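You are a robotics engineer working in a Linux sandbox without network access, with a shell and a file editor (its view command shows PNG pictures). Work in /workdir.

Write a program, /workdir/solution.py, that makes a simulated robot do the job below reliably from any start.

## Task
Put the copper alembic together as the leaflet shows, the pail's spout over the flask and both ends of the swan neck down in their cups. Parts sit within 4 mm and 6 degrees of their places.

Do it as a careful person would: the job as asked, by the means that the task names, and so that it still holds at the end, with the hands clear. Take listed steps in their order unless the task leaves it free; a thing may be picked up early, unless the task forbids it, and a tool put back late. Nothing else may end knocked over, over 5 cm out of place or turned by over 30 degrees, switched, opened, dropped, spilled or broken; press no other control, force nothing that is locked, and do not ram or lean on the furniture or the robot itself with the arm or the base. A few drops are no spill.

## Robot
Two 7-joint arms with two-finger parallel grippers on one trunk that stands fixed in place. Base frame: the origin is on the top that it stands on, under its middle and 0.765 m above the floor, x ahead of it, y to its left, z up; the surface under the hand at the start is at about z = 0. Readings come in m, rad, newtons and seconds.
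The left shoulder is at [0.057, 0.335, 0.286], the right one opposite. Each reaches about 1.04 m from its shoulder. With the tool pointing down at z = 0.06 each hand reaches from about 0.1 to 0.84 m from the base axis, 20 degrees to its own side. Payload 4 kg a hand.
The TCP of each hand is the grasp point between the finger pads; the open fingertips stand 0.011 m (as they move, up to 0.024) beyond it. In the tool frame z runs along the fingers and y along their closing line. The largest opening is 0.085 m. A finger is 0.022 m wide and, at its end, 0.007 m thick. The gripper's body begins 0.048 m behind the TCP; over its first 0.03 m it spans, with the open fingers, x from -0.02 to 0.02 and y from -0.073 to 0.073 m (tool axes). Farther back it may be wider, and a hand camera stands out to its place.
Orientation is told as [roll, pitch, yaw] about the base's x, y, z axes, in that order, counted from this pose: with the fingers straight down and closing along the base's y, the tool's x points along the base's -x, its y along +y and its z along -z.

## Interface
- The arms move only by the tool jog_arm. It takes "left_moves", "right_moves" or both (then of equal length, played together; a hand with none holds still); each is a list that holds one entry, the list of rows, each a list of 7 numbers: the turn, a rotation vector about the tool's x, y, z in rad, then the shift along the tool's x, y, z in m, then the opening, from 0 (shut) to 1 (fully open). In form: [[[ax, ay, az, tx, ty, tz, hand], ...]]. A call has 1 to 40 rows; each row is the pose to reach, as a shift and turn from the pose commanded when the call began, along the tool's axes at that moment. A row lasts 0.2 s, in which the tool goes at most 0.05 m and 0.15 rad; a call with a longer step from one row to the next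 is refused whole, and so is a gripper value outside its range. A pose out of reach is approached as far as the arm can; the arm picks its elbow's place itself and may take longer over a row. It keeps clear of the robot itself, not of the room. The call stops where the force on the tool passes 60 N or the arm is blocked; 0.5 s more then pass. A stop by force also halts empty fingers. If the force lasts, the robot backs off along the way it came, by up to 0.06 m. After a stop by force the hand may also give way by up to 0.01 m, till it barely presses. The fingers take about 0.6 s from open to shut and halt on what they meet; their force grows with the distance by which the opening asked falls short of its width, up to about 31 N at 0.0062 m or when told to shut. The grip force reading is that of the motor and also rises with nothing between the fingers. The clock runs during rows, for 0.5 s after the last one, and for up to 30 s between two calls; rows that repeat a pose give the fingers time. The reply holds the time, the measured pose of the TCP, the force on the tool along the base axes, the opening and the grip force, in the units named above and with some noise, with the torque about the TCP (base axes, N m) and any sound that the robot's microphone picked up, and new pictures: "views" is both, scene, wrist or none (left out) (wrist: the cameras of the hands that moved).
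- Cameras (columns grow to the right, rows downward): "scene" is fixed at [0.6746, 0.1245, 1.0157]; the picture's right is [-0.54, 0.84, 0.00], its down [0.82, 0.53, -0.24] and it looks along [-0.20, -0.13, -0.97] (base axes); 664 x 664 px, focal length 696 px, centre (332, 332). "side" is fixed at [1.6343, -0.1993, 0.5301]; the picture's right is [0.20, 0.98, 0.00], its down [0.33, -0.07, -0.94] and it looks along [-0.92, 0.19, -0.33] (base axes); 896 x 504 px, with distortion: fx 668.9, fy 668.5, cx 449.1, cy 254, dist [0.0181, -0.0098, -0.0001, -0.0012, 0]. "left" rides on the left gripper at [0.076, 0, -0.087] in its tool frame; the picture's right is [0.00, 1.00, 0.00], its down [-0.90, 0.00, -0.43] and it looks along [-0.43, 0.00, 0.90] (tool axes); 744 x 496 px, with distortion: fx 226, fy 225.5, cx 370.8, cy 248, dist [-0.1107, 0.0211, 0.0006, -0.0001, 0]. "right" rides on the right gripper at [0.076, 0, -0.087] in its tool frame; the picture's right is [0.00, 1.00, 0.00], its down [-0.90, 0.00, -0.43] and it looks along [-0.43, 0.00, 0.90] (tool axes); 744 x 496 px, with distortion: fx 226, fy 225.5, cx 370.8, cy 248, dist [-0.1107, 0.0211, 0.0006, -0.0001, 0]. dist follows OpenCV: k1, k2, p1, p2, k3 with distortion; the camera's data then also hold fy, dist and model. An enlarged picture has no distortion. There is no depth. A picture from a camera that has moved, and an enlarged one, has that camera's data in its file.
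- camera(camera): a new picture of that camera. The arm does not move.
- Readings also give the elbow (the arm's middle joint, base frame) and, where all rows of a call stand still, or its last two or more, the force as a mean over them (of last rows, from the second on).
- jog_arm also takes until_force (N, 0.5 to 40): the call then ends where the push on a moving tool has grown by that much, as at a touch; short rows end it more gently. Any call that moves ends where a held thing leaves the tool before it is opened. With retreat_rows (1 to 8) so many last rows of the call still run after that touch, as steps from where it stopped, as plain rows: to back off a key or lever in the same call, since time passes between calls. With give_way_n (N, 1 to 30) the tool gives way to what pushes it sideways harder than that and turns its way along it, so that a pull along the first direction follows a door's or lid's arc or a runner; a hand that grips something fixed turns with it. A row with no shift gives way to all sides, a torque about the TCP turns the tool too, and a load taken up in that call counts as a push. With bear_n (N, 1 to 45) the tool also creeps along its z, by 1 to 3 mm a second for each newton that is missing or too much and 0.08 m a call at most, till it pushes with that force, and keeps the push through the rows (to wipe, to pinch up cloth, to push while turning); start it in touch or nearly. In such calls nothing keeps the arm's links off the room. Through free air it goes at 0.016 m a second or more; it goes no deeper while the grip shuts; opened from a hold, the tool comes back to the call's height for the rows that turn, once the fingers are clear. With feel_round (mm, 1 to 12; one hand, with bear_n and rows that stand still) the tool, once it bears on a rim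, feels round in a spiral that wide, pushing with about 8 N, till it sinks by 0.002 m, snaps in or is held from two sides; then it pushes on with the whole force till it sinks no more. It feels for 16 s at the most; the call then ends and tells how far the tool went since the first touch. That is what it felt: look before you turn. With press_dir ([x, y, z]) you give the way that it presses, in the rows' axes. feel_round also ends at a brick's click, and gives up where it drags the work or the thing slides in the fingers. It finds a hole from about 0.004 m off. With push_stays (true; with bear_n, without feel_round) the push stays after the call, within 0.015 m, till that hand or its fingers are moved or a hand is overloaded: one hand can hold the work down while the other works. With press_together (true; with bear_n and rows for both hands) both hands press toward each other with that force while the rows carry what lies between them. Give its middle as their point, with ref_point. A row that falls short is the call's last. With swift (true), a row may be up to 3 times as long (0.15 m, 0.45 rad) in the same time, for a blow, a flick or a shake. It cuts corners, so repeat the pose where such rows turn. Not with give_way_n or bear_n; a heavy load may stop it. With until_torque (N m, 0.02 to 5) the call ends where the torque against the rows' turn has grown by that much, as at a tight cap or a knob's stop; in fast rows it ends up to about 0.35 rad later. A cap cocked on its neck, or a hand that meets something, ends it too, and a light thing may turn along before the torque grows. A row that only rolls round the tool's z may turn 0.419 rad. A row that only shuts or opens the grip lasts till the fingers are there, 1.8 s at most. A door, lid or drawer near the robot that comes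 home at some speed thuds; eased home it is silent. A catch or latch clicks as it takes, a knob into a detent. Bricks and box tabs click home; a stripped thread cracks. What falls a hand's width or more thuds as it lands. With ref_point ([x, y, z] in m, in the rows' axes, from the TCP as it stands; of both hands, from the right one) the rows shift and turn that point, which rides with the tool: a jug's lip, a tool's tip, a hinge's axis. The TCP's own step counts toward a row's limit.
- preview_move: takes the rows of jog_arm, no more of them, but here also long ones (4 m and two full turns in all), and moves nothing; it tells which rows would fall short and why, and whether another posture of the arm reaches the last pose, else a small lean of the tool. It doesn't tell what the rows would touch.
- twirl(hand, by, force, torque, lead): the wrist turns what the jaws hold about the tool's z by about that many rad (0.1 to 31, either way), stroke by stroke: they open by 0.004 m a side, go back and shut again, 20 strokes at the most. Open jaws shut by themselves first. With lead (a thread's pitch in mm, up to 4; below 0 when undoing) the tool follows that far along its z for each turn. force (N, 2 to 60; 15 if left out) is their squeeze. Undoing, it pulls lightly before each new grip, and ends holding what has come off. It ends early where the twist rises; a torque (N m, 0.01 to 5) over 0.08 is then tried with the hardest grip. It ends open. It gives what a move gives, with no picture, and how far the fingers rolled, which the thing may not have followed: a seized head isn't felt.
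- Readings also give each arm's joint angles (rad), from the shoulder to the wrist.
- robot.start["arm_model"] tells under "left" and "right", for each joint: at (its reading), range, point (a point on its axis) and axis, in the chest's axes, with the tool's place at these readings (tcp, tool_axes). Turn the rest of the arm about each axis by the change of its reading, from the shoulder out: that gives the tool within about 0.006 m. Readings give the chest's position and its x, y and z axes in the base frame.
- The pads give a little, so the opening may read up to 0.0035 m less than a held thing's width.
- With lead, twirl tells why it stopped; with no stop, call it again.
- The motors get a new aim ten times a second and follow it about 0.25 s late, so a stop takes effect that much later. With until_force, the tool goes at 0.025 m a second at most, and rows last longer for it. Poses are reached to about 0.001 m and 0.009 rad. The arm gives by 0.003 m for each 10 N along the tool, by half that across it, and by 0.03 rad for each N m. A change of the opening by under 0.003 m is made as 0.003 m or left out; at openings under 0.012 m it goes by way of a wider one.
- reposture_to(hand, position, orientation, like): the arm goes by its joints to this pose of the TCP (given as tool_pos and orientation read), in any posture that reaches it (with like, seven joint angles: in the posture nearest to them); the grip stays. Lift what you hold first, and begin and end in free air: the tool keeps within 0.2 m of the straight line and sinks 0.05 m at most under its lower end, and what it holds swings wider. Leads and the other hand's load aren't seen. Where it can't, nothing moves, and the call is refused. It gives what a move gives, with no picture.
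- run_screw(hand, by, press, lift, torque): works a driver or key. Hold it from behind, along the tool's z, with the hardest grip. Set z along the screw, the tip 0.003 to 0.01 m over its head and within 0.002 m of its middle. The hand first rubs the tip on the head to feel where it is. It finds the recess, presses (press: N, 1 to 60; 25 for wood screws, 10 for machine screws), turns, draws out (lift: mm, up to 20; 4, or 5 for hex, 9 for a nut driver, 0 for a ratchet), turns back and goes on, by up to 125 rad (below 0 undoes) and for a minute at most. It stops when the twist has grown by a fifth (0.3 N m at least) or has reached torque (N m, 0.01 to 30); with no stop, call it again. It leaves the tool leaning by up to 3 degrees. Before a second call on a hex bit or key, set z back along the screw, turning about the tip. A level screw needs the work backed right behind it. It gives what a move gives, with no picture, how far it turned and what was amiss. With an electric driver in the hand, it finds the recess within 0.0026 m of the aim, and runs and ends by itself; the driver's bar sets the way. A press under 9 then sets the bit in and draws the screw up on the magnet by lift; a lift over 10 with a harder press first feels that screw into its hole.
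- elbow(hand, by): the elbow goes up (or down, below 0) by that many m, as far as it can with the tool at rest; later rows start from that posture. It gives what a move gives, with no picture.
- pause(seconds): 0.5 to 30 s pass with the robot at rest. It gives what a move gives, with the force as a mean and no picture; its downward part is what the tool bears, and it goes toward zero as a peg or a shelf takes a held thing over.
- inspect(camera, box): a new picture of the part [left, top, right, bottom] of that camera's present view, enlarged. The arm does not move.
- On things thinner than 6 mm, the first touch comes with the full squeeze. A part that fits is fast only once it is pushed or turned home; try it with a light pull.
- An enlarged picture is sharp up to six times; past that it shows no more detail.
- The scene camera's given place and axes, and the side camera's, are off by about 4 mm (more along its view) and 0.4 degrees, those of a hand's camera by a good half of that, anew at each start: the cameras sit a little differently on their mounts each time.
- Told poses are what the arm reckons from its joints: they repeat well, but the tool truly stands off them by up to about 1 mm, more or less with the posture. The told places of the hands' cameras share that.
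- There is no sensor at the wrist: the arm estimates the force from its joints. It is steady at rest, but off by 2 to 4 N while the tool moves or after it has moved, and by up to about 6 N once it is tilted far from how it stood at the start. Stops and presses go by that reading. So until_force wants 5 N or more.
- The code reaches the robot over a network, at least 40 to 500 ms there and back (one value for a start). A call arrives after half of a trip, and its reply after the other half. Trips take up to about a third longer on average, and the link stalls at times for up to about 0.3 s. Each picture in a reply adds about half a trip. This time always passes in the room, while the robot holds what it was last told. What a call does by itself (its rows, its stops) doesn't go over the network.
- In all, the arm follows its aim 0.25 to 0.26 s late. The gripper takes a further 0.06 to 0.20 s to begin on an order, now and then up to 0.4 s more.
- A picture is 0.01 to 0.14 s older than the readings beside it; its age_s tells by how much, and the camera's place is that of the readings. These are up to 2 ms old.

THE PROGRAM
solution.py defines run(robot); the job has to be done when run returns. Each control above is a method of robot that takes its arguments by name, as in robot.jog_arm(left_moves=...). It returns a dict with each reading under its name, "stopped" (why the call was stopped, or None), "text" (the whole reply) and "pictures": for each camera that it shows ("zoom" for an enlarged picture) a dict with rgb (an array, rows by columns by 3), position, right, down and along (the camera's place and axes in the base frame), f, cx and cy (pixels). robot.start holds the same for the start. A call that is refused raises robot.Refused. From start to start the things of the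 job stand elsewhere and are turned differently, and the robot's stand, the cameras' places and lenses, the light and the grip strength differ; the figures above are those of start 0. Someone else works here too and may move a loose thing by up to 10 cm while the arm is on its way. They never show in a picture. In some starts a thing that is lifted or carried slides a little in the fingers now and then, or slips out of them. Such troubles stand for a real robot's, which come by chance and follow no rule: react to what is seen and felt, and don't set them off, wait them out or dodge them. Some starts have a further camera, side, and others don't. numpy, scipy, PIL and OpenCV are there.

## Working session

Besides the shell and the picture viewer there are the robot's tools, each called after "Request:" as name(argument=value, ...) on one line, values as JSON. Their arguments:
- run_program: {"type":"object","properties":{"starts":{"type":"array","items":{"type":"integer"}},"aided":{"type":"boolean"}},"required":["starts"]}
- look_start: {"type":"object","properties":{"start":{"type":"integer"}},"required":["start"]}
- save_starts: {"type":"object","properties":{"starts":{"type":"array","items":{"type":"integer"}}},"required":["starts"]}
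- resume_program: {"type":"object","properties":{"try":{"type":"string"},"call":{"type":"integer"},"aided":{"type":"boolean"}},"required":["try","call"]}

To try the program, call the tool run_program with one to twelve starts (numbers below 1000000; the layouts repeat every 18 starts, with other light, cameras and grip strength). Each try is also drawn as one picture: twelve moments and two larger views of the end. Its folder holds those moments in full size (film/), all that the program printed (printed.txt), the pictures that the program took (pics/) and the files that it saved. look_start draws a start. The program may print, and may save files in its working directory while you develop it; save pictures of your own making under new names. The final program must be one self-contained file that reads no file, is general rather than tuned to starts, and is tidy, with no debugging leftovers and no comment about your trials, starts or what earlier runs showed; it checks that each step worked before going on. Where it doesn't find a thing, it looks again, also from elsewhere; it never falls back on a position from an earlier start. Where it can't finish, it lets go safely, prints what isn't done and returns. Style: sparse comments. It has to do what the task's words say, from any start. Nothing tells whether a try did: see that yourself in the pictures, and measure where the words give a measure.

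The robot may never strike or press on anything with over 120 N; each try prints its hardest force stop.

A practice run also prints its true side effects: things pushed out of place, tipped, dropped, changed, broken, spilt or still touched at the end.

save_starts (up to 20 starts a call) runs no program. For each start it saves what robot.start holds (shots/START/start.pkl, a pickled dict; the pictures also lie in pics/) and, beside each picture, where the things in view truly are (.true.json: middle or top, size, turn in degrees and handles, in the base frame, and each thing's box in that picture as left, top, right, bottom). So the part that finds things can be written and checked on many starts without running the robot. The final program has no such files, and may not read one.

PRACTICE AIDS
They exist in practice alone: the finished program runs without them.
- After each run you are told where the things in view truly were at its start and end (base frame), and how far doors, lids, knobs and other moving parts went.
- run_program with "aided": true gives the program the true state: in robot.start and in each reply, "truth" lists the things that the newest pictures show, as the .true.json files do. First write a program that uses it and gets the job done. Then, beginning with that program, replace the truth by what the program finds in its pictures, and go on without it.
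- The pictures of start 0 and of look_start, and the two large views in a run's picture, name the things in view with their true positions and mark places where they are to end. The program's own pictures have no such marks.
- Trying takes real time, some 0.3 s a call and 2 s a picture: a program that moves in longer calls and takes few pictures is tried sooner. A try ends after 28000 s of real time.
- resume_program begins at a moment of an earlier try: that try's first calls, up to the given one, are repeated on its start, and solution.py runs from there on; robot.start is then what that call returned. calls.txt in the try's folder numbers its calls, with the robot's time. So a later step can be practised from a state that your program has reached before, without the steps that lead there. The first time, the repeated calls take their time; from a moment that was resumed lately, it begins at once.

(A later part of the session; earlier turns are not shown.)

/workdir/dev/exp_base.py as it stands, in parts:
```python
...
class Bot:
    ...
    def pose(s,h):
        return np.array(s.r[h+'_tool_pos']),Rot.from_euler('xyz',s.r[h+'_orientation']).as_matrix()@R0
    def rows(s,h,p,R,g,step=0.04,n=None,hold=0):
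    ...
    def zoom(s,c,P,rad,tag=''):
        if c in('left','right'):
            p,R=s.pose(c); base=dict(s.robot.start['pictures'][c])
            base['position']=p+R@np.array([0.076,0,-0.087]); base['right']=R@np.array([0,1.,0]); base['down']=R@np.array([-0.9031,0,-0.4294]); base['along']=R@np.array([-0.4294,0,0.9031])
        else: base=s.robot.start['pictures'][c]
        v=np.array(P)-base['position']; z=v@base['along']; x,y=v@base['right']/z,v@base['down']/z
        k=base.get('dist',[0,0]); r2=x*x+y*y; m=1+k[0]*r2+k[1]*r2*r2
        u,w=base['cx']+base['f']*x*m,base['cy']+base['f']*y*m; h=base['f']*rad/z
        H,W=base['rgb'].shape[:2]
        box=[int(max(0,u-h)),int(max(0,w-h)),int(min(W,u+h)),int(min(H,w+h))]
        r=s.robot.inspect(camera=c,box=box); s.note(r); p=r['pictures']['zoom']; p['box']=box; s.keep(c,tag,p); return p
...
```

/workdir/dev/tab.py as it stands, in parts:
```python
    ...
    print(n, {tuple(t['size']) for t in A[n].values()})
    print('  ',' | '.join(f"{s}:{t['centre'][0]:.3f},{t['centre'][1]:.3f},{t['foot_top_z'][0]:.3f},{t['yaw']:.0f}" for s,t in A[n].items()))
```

Request:
run_program(starts=[12], aided=true)

```text
start 12: the program ran to its end; ended at 257 s after 178 calls; force stops 0; side effects: alembic neck is still touched; picture: runs/006_start12/film.png
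truly, at the start (base frame, m): alembic stand middle [0.473, 0.058, 0.049], turned 133.0 degrees; spirit burner middle [0.84, 0.019, 0.028], turned -102.0 degrees; onion helmet middle [0.648, -0.061, 0.042], turned 134.0 degrees; iron brazier ring middle [0.674, 0.14, 0.029], turned -69.0 degrees; lavender column middle [0.708, -0.149, 0.038], turned 134.0 degrees; copper boiler middle [0.79, -0.077, 0.052], turned 134.0 degrees; swan neck middle [0.31, 0.247, 0.075], turned 134.0 degrees; brass sieve middle [0.753, 0.06, 0.023], turned -2.0 degrees; cooling coil middle [0.458, 0.333, 0.061], turned -51.0 degrees; cooling pail middle [0.406, 0.475, 0.046], turned 138.0 degrees; blue glass flask middle [0.342, 0.305, 0.036], turned 96.0 degrees; alembic leaflet middle [0.291, -0.113, 0.133], turned 125.0 degrees; flower bunch middle [0.606, -0.35, 0.254], turned 45.0 degrees; alembic part tray middle [0.379, 0.355, 0.043], turned 134.0 degrees; flower jug middle [0.633, -0.352, 0.101], turned -5.0 degrees
truly, at the end (base frame, m): alembic stand middle [0.473, 0.058, 0.049], turned 133.0 degrees; spirit burner middle [0.839, 0.019, 0.028], turned -102.0 degrees; onion helmet middle [0.649, -0.062, 0.042], turned 134.0 degrees; iron brazier ring middle [0.673, 0.14, 0.029], turned -70.0 degrees; lavender column middle [0.708, -0.149, 0.038], turned 133.0 degrees; copper boiler middle [0.789, -0.076, 0.052], turned 135.0 degrees; swan neck middle [0.619, 0.12, 0.23], turned 96.0 degrees; brass sieve middle [0.753, 0.06, 0.023], turned -3.0 degrees; cooling coil middle [0.459, 0.334, 0.061], turned -50.0 degrees; cooling pail middle [0.407, 0.474, 0.046], turned 139.0 degrees; blue glass flask middle [0.343, 0.305, 0.036], turned 95.0 degrees; alembic leaflet middle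 [0.291, -0.113, 0.133], turned 125.0 degrees; flower bunch middle [0.606, -0.35, 0.254], turned 45.0 degrees; alembic part tray middle [0.765, -0.046, 0.007], turned 134.0 degrees; alembic part tray middle [0.379, 0.355, 0.043], turned 134.0 degrees
```

```bash
cd /workdir; cat > dev/sheet.py <<'E'
import cv2,numpy as np
def sheet(I,path,cols=3,w=640,labels=None):
    J=[]
    for k,i in enumerate(I):
        j=cv2.resize(np.ascontiguousarray(i[:,:,::-1]),None,fx=w/i.shape[1],fy=w/i.shape[1],interpolation=cv2.INTER_AREA)
        if labels: cv2.putText(j,str(labels[k]),(4,16),0,0.55,(0,255,0),2)
        J.append(j)
    h=max(j.shape[0] for j in J)
    J=[cv2.copyMakeBorder(j,0,h-j.shape[0],0,w-j.shape[1],0) for j in J]
    while len(J)%cols: J.append(J[0]*0)
    cv2.imwrite(path,np.vstack([np.hstack(J[k:k+cols]) for k in range(0,len(J),cols)]))
E
awk '/^[a-z]+ [a-z]/{print; k=0; next} {k++; if(k>=4&&k<=6)print}' runs/006_start12/log.txt | sed 's/ q \[.*//; s/rot \[[^]]*\]//' | cut -c1-150; python3 -c "
import sys; sys.path.insert(0,'dev')
from sheet import *; import pickle
R=pickle.load(open('runs/006_start12/recs.pkl','rb'))
S=[r for r in R if r['tag'].startswith('show ')]
sheet([r['pic']['rgb'][:,180:716] for r in S],'view/a.png',4,480)
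S=[r for r in R if r['tag'].startswith('held ')]
sheet([r['pic']['rgb'] for r in S],'view/b.png',4,480)
print([(r['pic']['rgb'].shape,r['pic']['f']) for r in S])
"
```

```text
spirit burner
19.1 left to [0.8335 0.0216 0.0432] err mm [0.6 0.5 1.6]  F [0.0, 1.1, -0.5] w 0.0653 0.0
20.7 left to [0.8341 0.0221 0.0448] err mm [-0.2  0.  -0.5]  F [0.0, 1.3, -0.2] w 0.0394 43.7
22.8 left to [0.8335 0.0216 0.22  ] err mm [-0.2  0.1 -1.2]  F [1.7, 0.0, 0.5] w 0.0394 43.7
iron brazier ring
46.1 left to [0.674  0.14   0.0588] err mm [ 1.  -0.1  0.5]  F [-0.5, 0.4, 0.1] w 0.0853 0.2
48.2 left to [0.675  0.1399 0.0593] err mm [-0.1  0.  -0.2]  F [-0.3, 0.2, -0.1] w 0.0755 43.8
50.2 left to [0.674 0.14  0.22 ] err mm [-0.7 -0.2 -0.3]  F [1.0, -0.2, -1.3] w 0.0755 43.9
brass sieve
69.1 left to [0.7498 0.0613 0.0483] err mm [ 0.1  0.1 -0.1]  F [-0.4, 0.2, -0.6] w 0.0357 0.0
70.8 left to [0.7499 0.0614 0.0482] err mm [ 0.  -0.2  0. ]  F [-0.4, 0.3, -0.4] w 0.0119 44.3
73.5 left to [0.7498 0.0613 0.22  ] err mm [ 0.  -0.1 -0.4]  F [0.1, -1.1, 0.5] w 0.0119 43.5
copper boiler
93.8 left to [ 0.7851 -0.0742  0.1021] err mm [-0.6  0.2 -1.4]  F [-0.5, -2.2, 0.7] w 0.0799 0.0
96.0 left to [ 0.7845 -0.074   0.1007] err mm [ 0.7 -0.2  0.2]  F [-1.2, -2.5, 1.1] w 0.0564 44.2
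97.7 left to [ 0.7851 -0.0742  0.22  ] err mm [-0.8  0.1 -0.2]  F [-1.3, -0.2, -0.5] w 0.0564 44.0
lavender column
118.5 left to [ 0.7042 -0.1463  0.0675] err mm [-0.  -0.  -0.3]  F [-1.0, -2.6, -0.2] w 0.0799 0.1
120.7 left to [ 0.7042 -0.1463  0.0672] err mm [0.2 0.  0.3]  F [-0.9, -2.3, -0.1] w 0.0561 43.9
122.7 left to [ 0.7042 -0.1463  0.22  ] err mm [-0.  -0.  -0.8]  F [-0.9, 0.2, -0.1] w 0.0561 43.4
onion helmet
145.6 left to [ 0.6468 -0.0602  0.0885] err mm [-1.3  0.8 -2.4]  F [0.6, 0.1, 0.3] w 0.0449 0.1
147.3 left to [ 0.6455 -0.0594  0.0861] err mm [ 0.6 -0.1  0.7]  F [0.5, 0.2, 0.3] w 0.0201 43.6
149.2 left to [ 0.6468 -0.0602  0.22  ] err mm [ 0.2 -0.6  0. ]  F [0.4, -0.6, -1.4] w 0.0201 43.8
cooling pail
169.9 left to [0.4179 0.4643 0.0822] err mm [ 0.1 -0.6  0.1]  F [-0.7, 0.8, -0.5] w 0.0809 0.0
172.1 left to [0.418  0.4637 0.0823] err mm [0.4 0.1 0.1]  F [-0.6, 0.7, -0.2] w 0.0581 43.7
173.8 left to [0.4179 0.4643 0.22  ] err mm [-0.8  0.2  0.5]  F [0.4, 1.2, -2.6] w 0.0581 43.8
cooling coil
197.2 left to [0.458  0.333  0.1245] err mm [-0.3  0.1  0.1]  F [-0.4, -0.3, -0.2] w 0.0452 0.0
198.8 left to [0.4577 0.3331 0.1246] err mm [ 0.  -0.1  0. ]  F [-0.4, -0.4, -0.1] w 0.0201 43.7
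200.5 left to [0.458 0.333 0.22 ] err mm [-0.2  0.   0.5]  F [-0.3, -0.5, -0.2] w 0.0201 43.8
blue glass flask
220.2 left to [0.342  0.305  0.0534] err mm [0.8 0.1 0.2]  F [-0.7, -0.8, 0.1] w 0.0609 0.0
222.4 left to [0.3428 0.3051 0.0536] err mm [-1.1 -0.3  0.4]  F [-0.6, -0.3, 0.5] w 0.0357 43.7
224.4 left to [0.342 0.305 0.22 ] err mm [-0.4 -0.3  0.6]  F [1.4, 0.0, -0.8] w 0.0357 44.2
swan neck
247.7 left to [0.31   0.247  0.1447] err mm [ 0.3 -0.3 -0.4]  F [-0.4, -0.7, 0.5] w 0.0367 0.0
249.4 left to [0.3103 0.2467 0.1443] err mm [0.1 0.  0.1]  F [-0.3, -0.7, 0.6] w 0.0105 44.0
250.8 left to [0.31  0.247 0.22 ] err mm [0.  0.2 1. ]  F [0.3, -0.4, 0.6] w 0.0105 43.3
[((500, 744, 3), 551.7), ((500, 744, 3), 515.2), ((500, 744, 3), 557.3), ((500, 744, 3), 542.2), ((500, 744, 3), 542.9), ((500, 744, 3), 554.7), ((500, 744, 3), 535.9), ((500, 744, 3), 555.0), ((500, 744, 3), 551.7), ((500, 744, 3), 555.0)]
```

View /workdir/view/a.png

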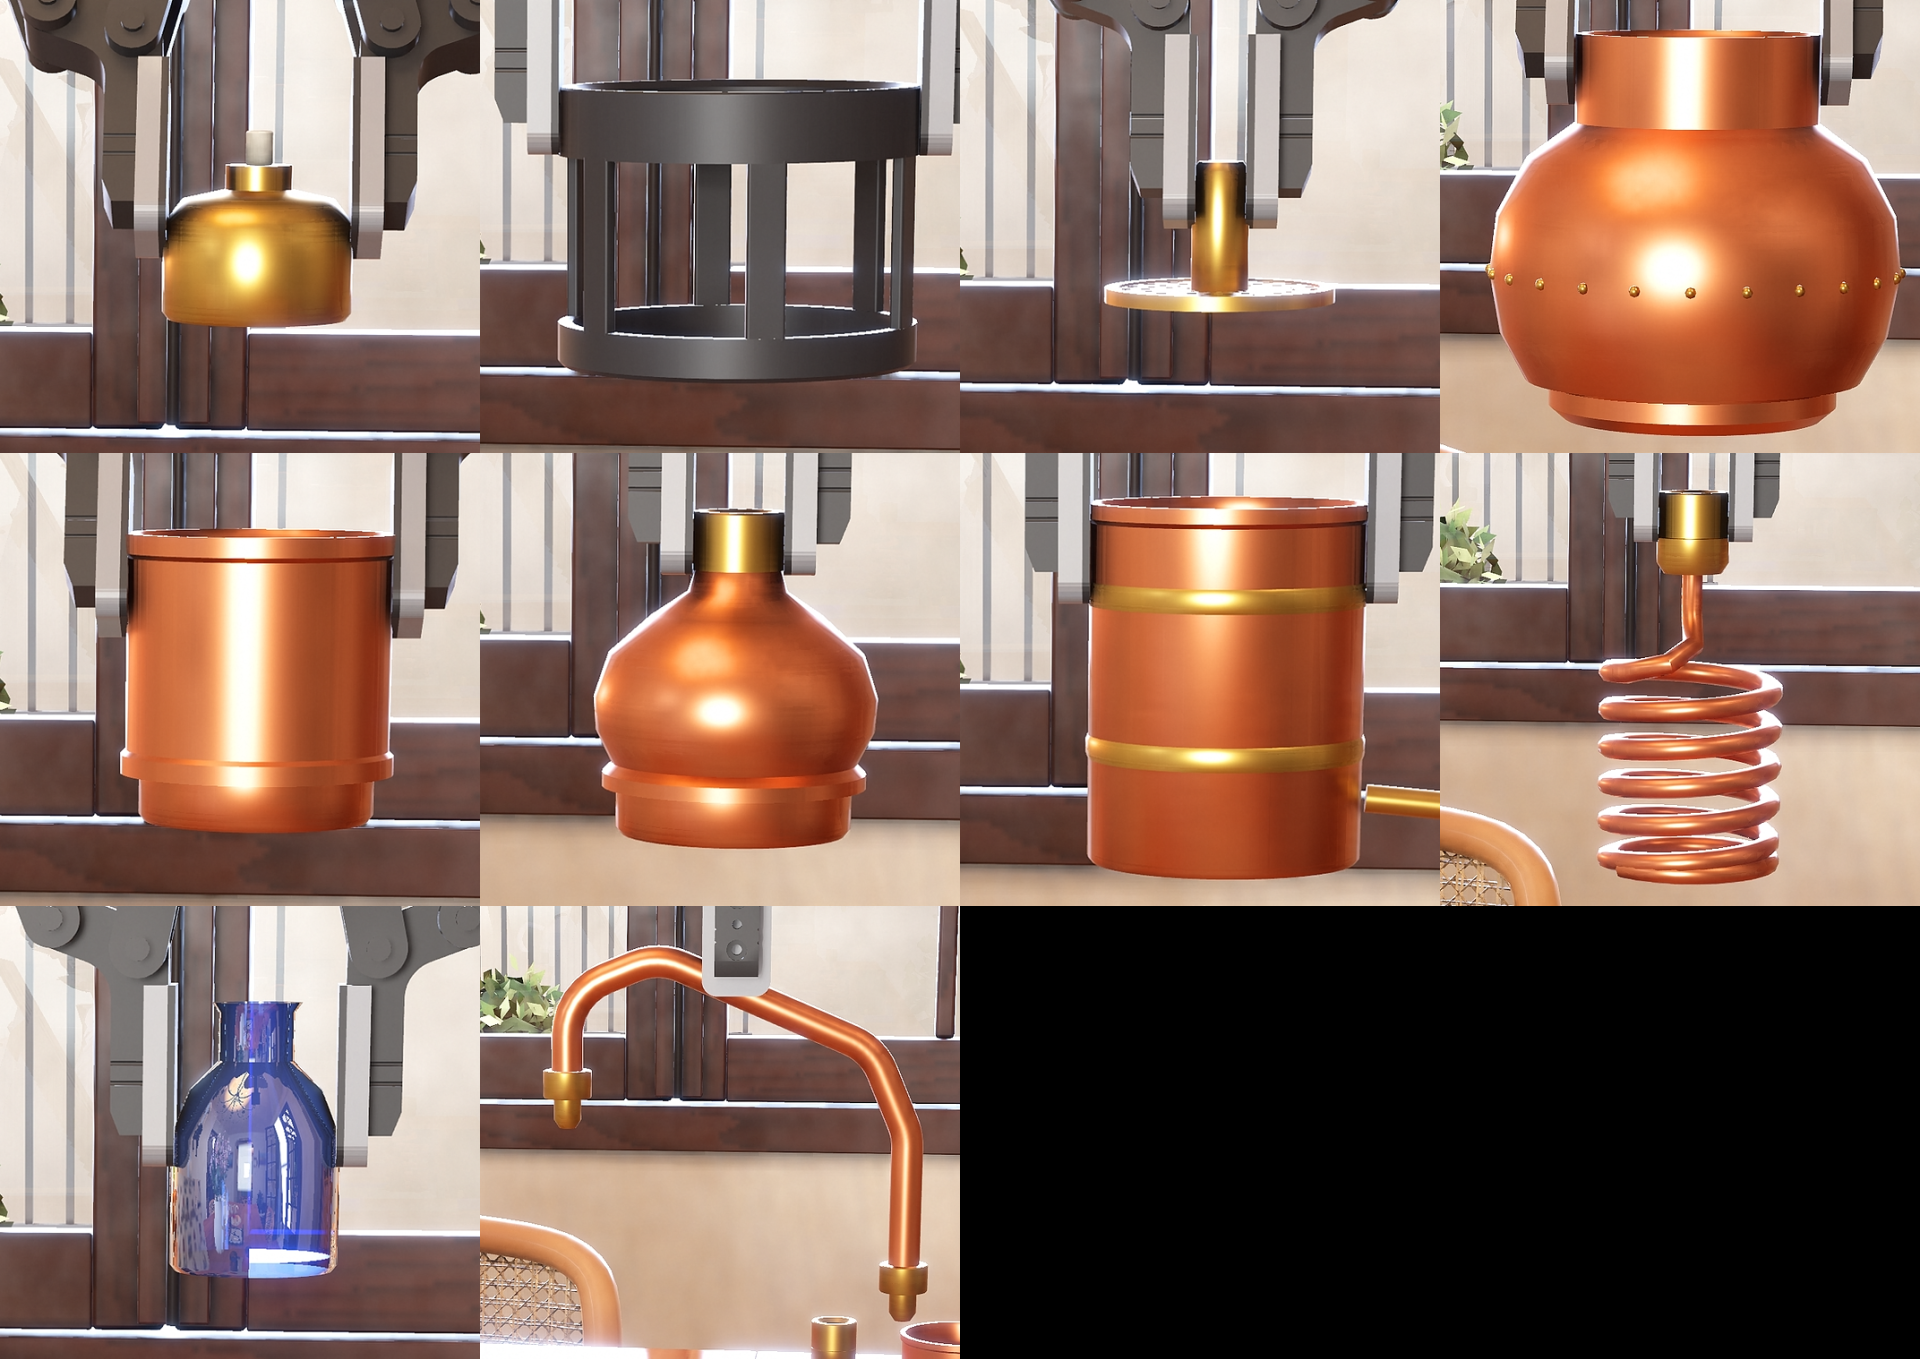

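View /workdir/view/b.png

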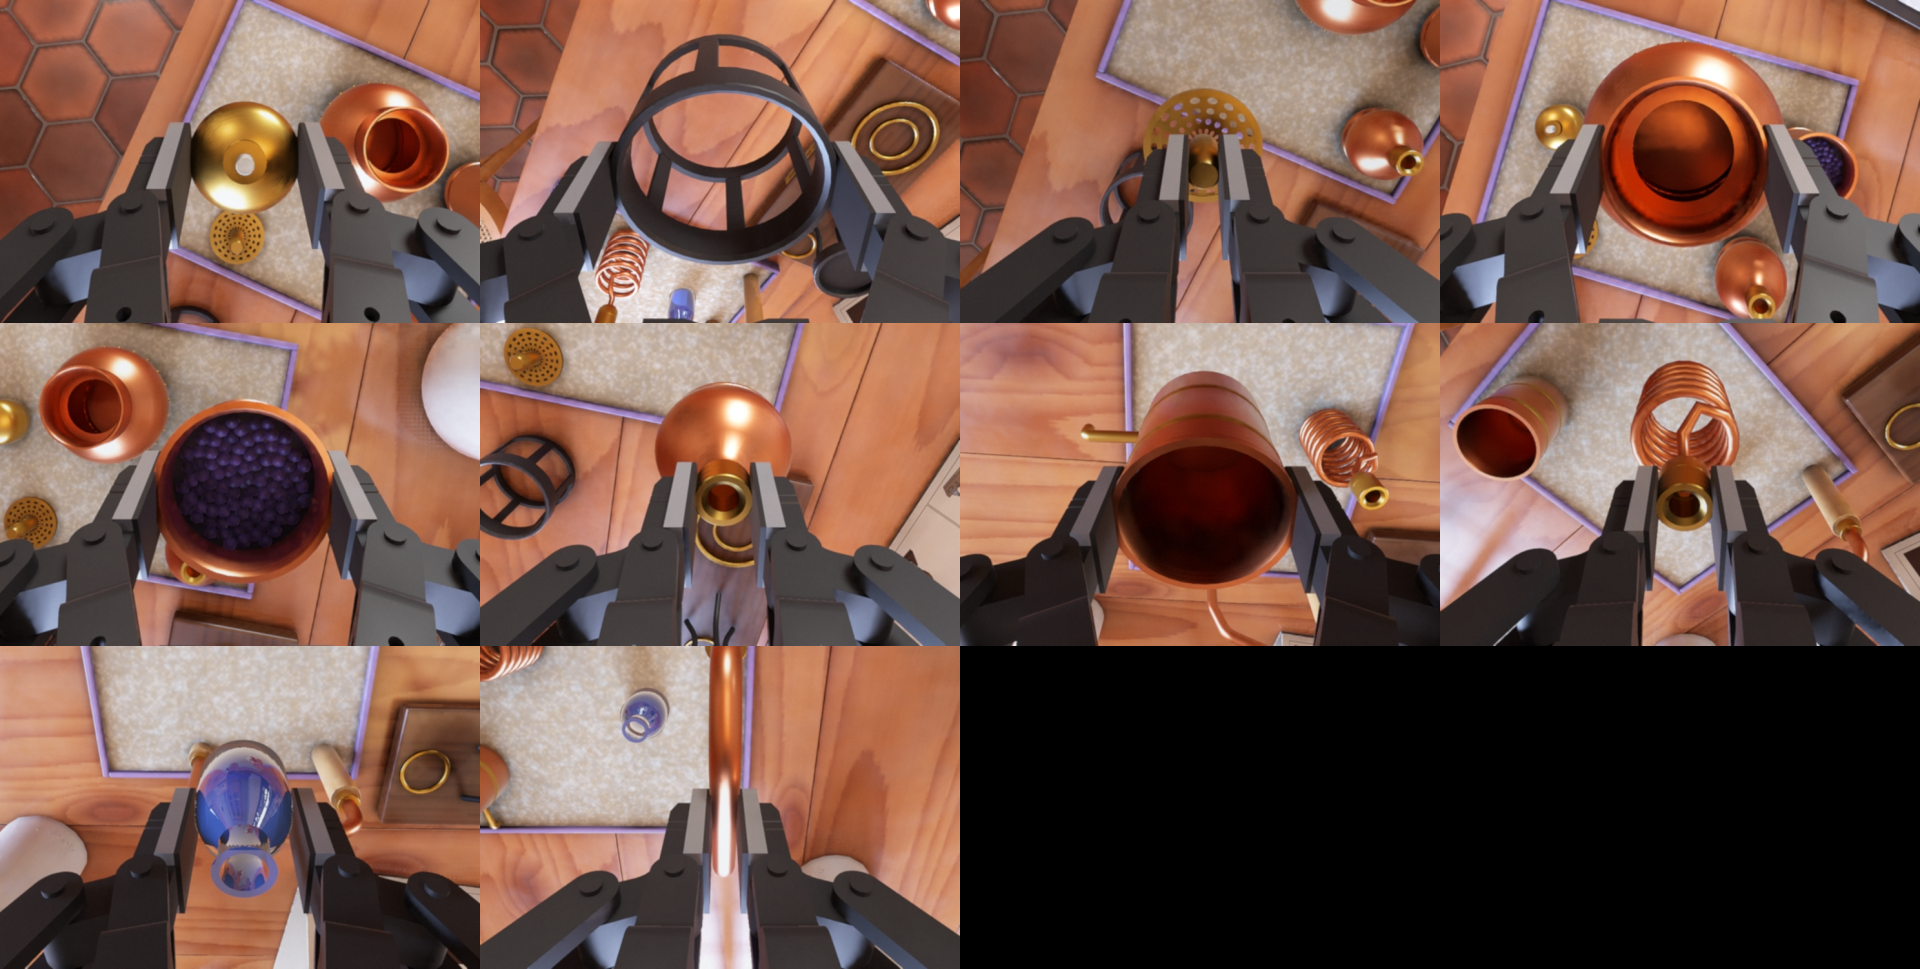

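```bash
cd /workdir; cat > dev/grid.py <<'E'
import sys; sys.path.insert(0,'dev')
from sheet import *; import pickle
from scipy.spatial.transform import Rotation as Rot
R0=np.diag([-1.,1,-1])
R=pickle.load(open('runs/006_start12/recs.pkl','rb')); T=R[0]['truth']
def pose(r,h='left'): return np.array(r['r'][h+'_tool_pos']),Rot.from_euler('xyz',r['r'][h+'_orientation']).as_matrix()@R0
def proj(p,X):
    v=X-p['position']; z=v@p['along']; return np.stack([p['cx']+p['f']*(v@p['right'])/z,p['cy']+p['f']*(v@p['down'])/z],-1)
by={r['tag']:r for r in R}
out=[]
for n in sys.argv[1:]:
    c=np.array(T[n]['centre']); c[2]=T[n]['foot_top_z'][0]
    if n=='cooling pail': c[:2]-=0.016*np.array([np.cos(np.radians(T[n]['yaw'])),np.sin(np.radians(T[n]['yaw']))])
    p0,Ra=pose(by['at '+n]); r=by['show '+n]; p1,Rb=pose(r); c=p1+Rb@Ra.T@(c-p0); pic=r['pic']
    v=c-pic['position']; u=np.array([v[1],-v[0],0]); u/=np.linalg.norm(u)
    H=T[n]['size'][2]*1000+16; W=max(T[n]['size'][0]*1000,50)+16; 
    if n=='cooling pail': W=110; c=c+u*0.018
    s=900/max(H,W)
    X,Z=np.meshgrid((np.arange(int(W*s))/s-W/2),(H-8-np.arange(int(H*s))/s))
    uv=proj(pic,c+X[...,None]*u/1e3+Z[...,None]*np.array([0,0,1e-3])).astype(np.float32)
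    im=cv2.remap(pic['rgb'],uv[...,0],uv[...,1],cv2.INTER_CUBIC); g=im.copy()
    for x in range(-80,81,5):
        k=int(round((x+W/2)*s)); cv2.line(g,(k,0),(k,2000),(0,255,255) if x%10==0 else (0,160,160),1)
        if x%10==0: cv2.putText(im,str(x),(k,12),0,0.45,(0,255,0),1)
    for z in range(-5,140,5):
        k=int(round((H-8-z)*s)); cv2.line(g,(0,k),(2000,k),(0,255,255) if z%10==0 else (0,160,160),1)
        if z%10==0: cv2.putText(im,str(z),(0,k),0,0.45,(0,255,0),1)
    im=cv2.addWeighted(im,0.65,g,0.35,0); print(n,'s',s,'x0',W/2*s,'z0',(H-8)*s)
    out.append(cv2.copyMakeBorder(im,0,900-im.shape[0],0,900-im.shape[1],0))
sheet(out,'view/a.png',2,900)
E
python3 dev/grid.py 'spirit burner' 'copper boiler' 'lavender column' 'onion helmet'; cp view/a.png view/b.png; python3 dev/grid.py 'cooling pail' 'cooling coil' 'blue glass flask' 'swan neck'
```

```text
spirit burner s 13.636363636363637 x0 450.0 z0 640.9090909090909
copper boiler s 8.108108108108109 x0 450.00000000000006 z0 778.3783783783784
lavender column s 11.842105263157896 x0 432.2368421052632 z0 805.2631578947369
onion helmet s 10.714285714285714 x0 407.1428571428571 z0 814.2857142857142
cooling pail s 8.181818181818182 x0 450.0 z0 679.0909090909091
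cooling coil s 7.43801652892562 x0 249.17355371900825 z0 840.4958677685951
blue glass flask s 12.5 x0 412.5 z0 800.0
swan neck s 6.25 x0 450.0 z0 831.25
```

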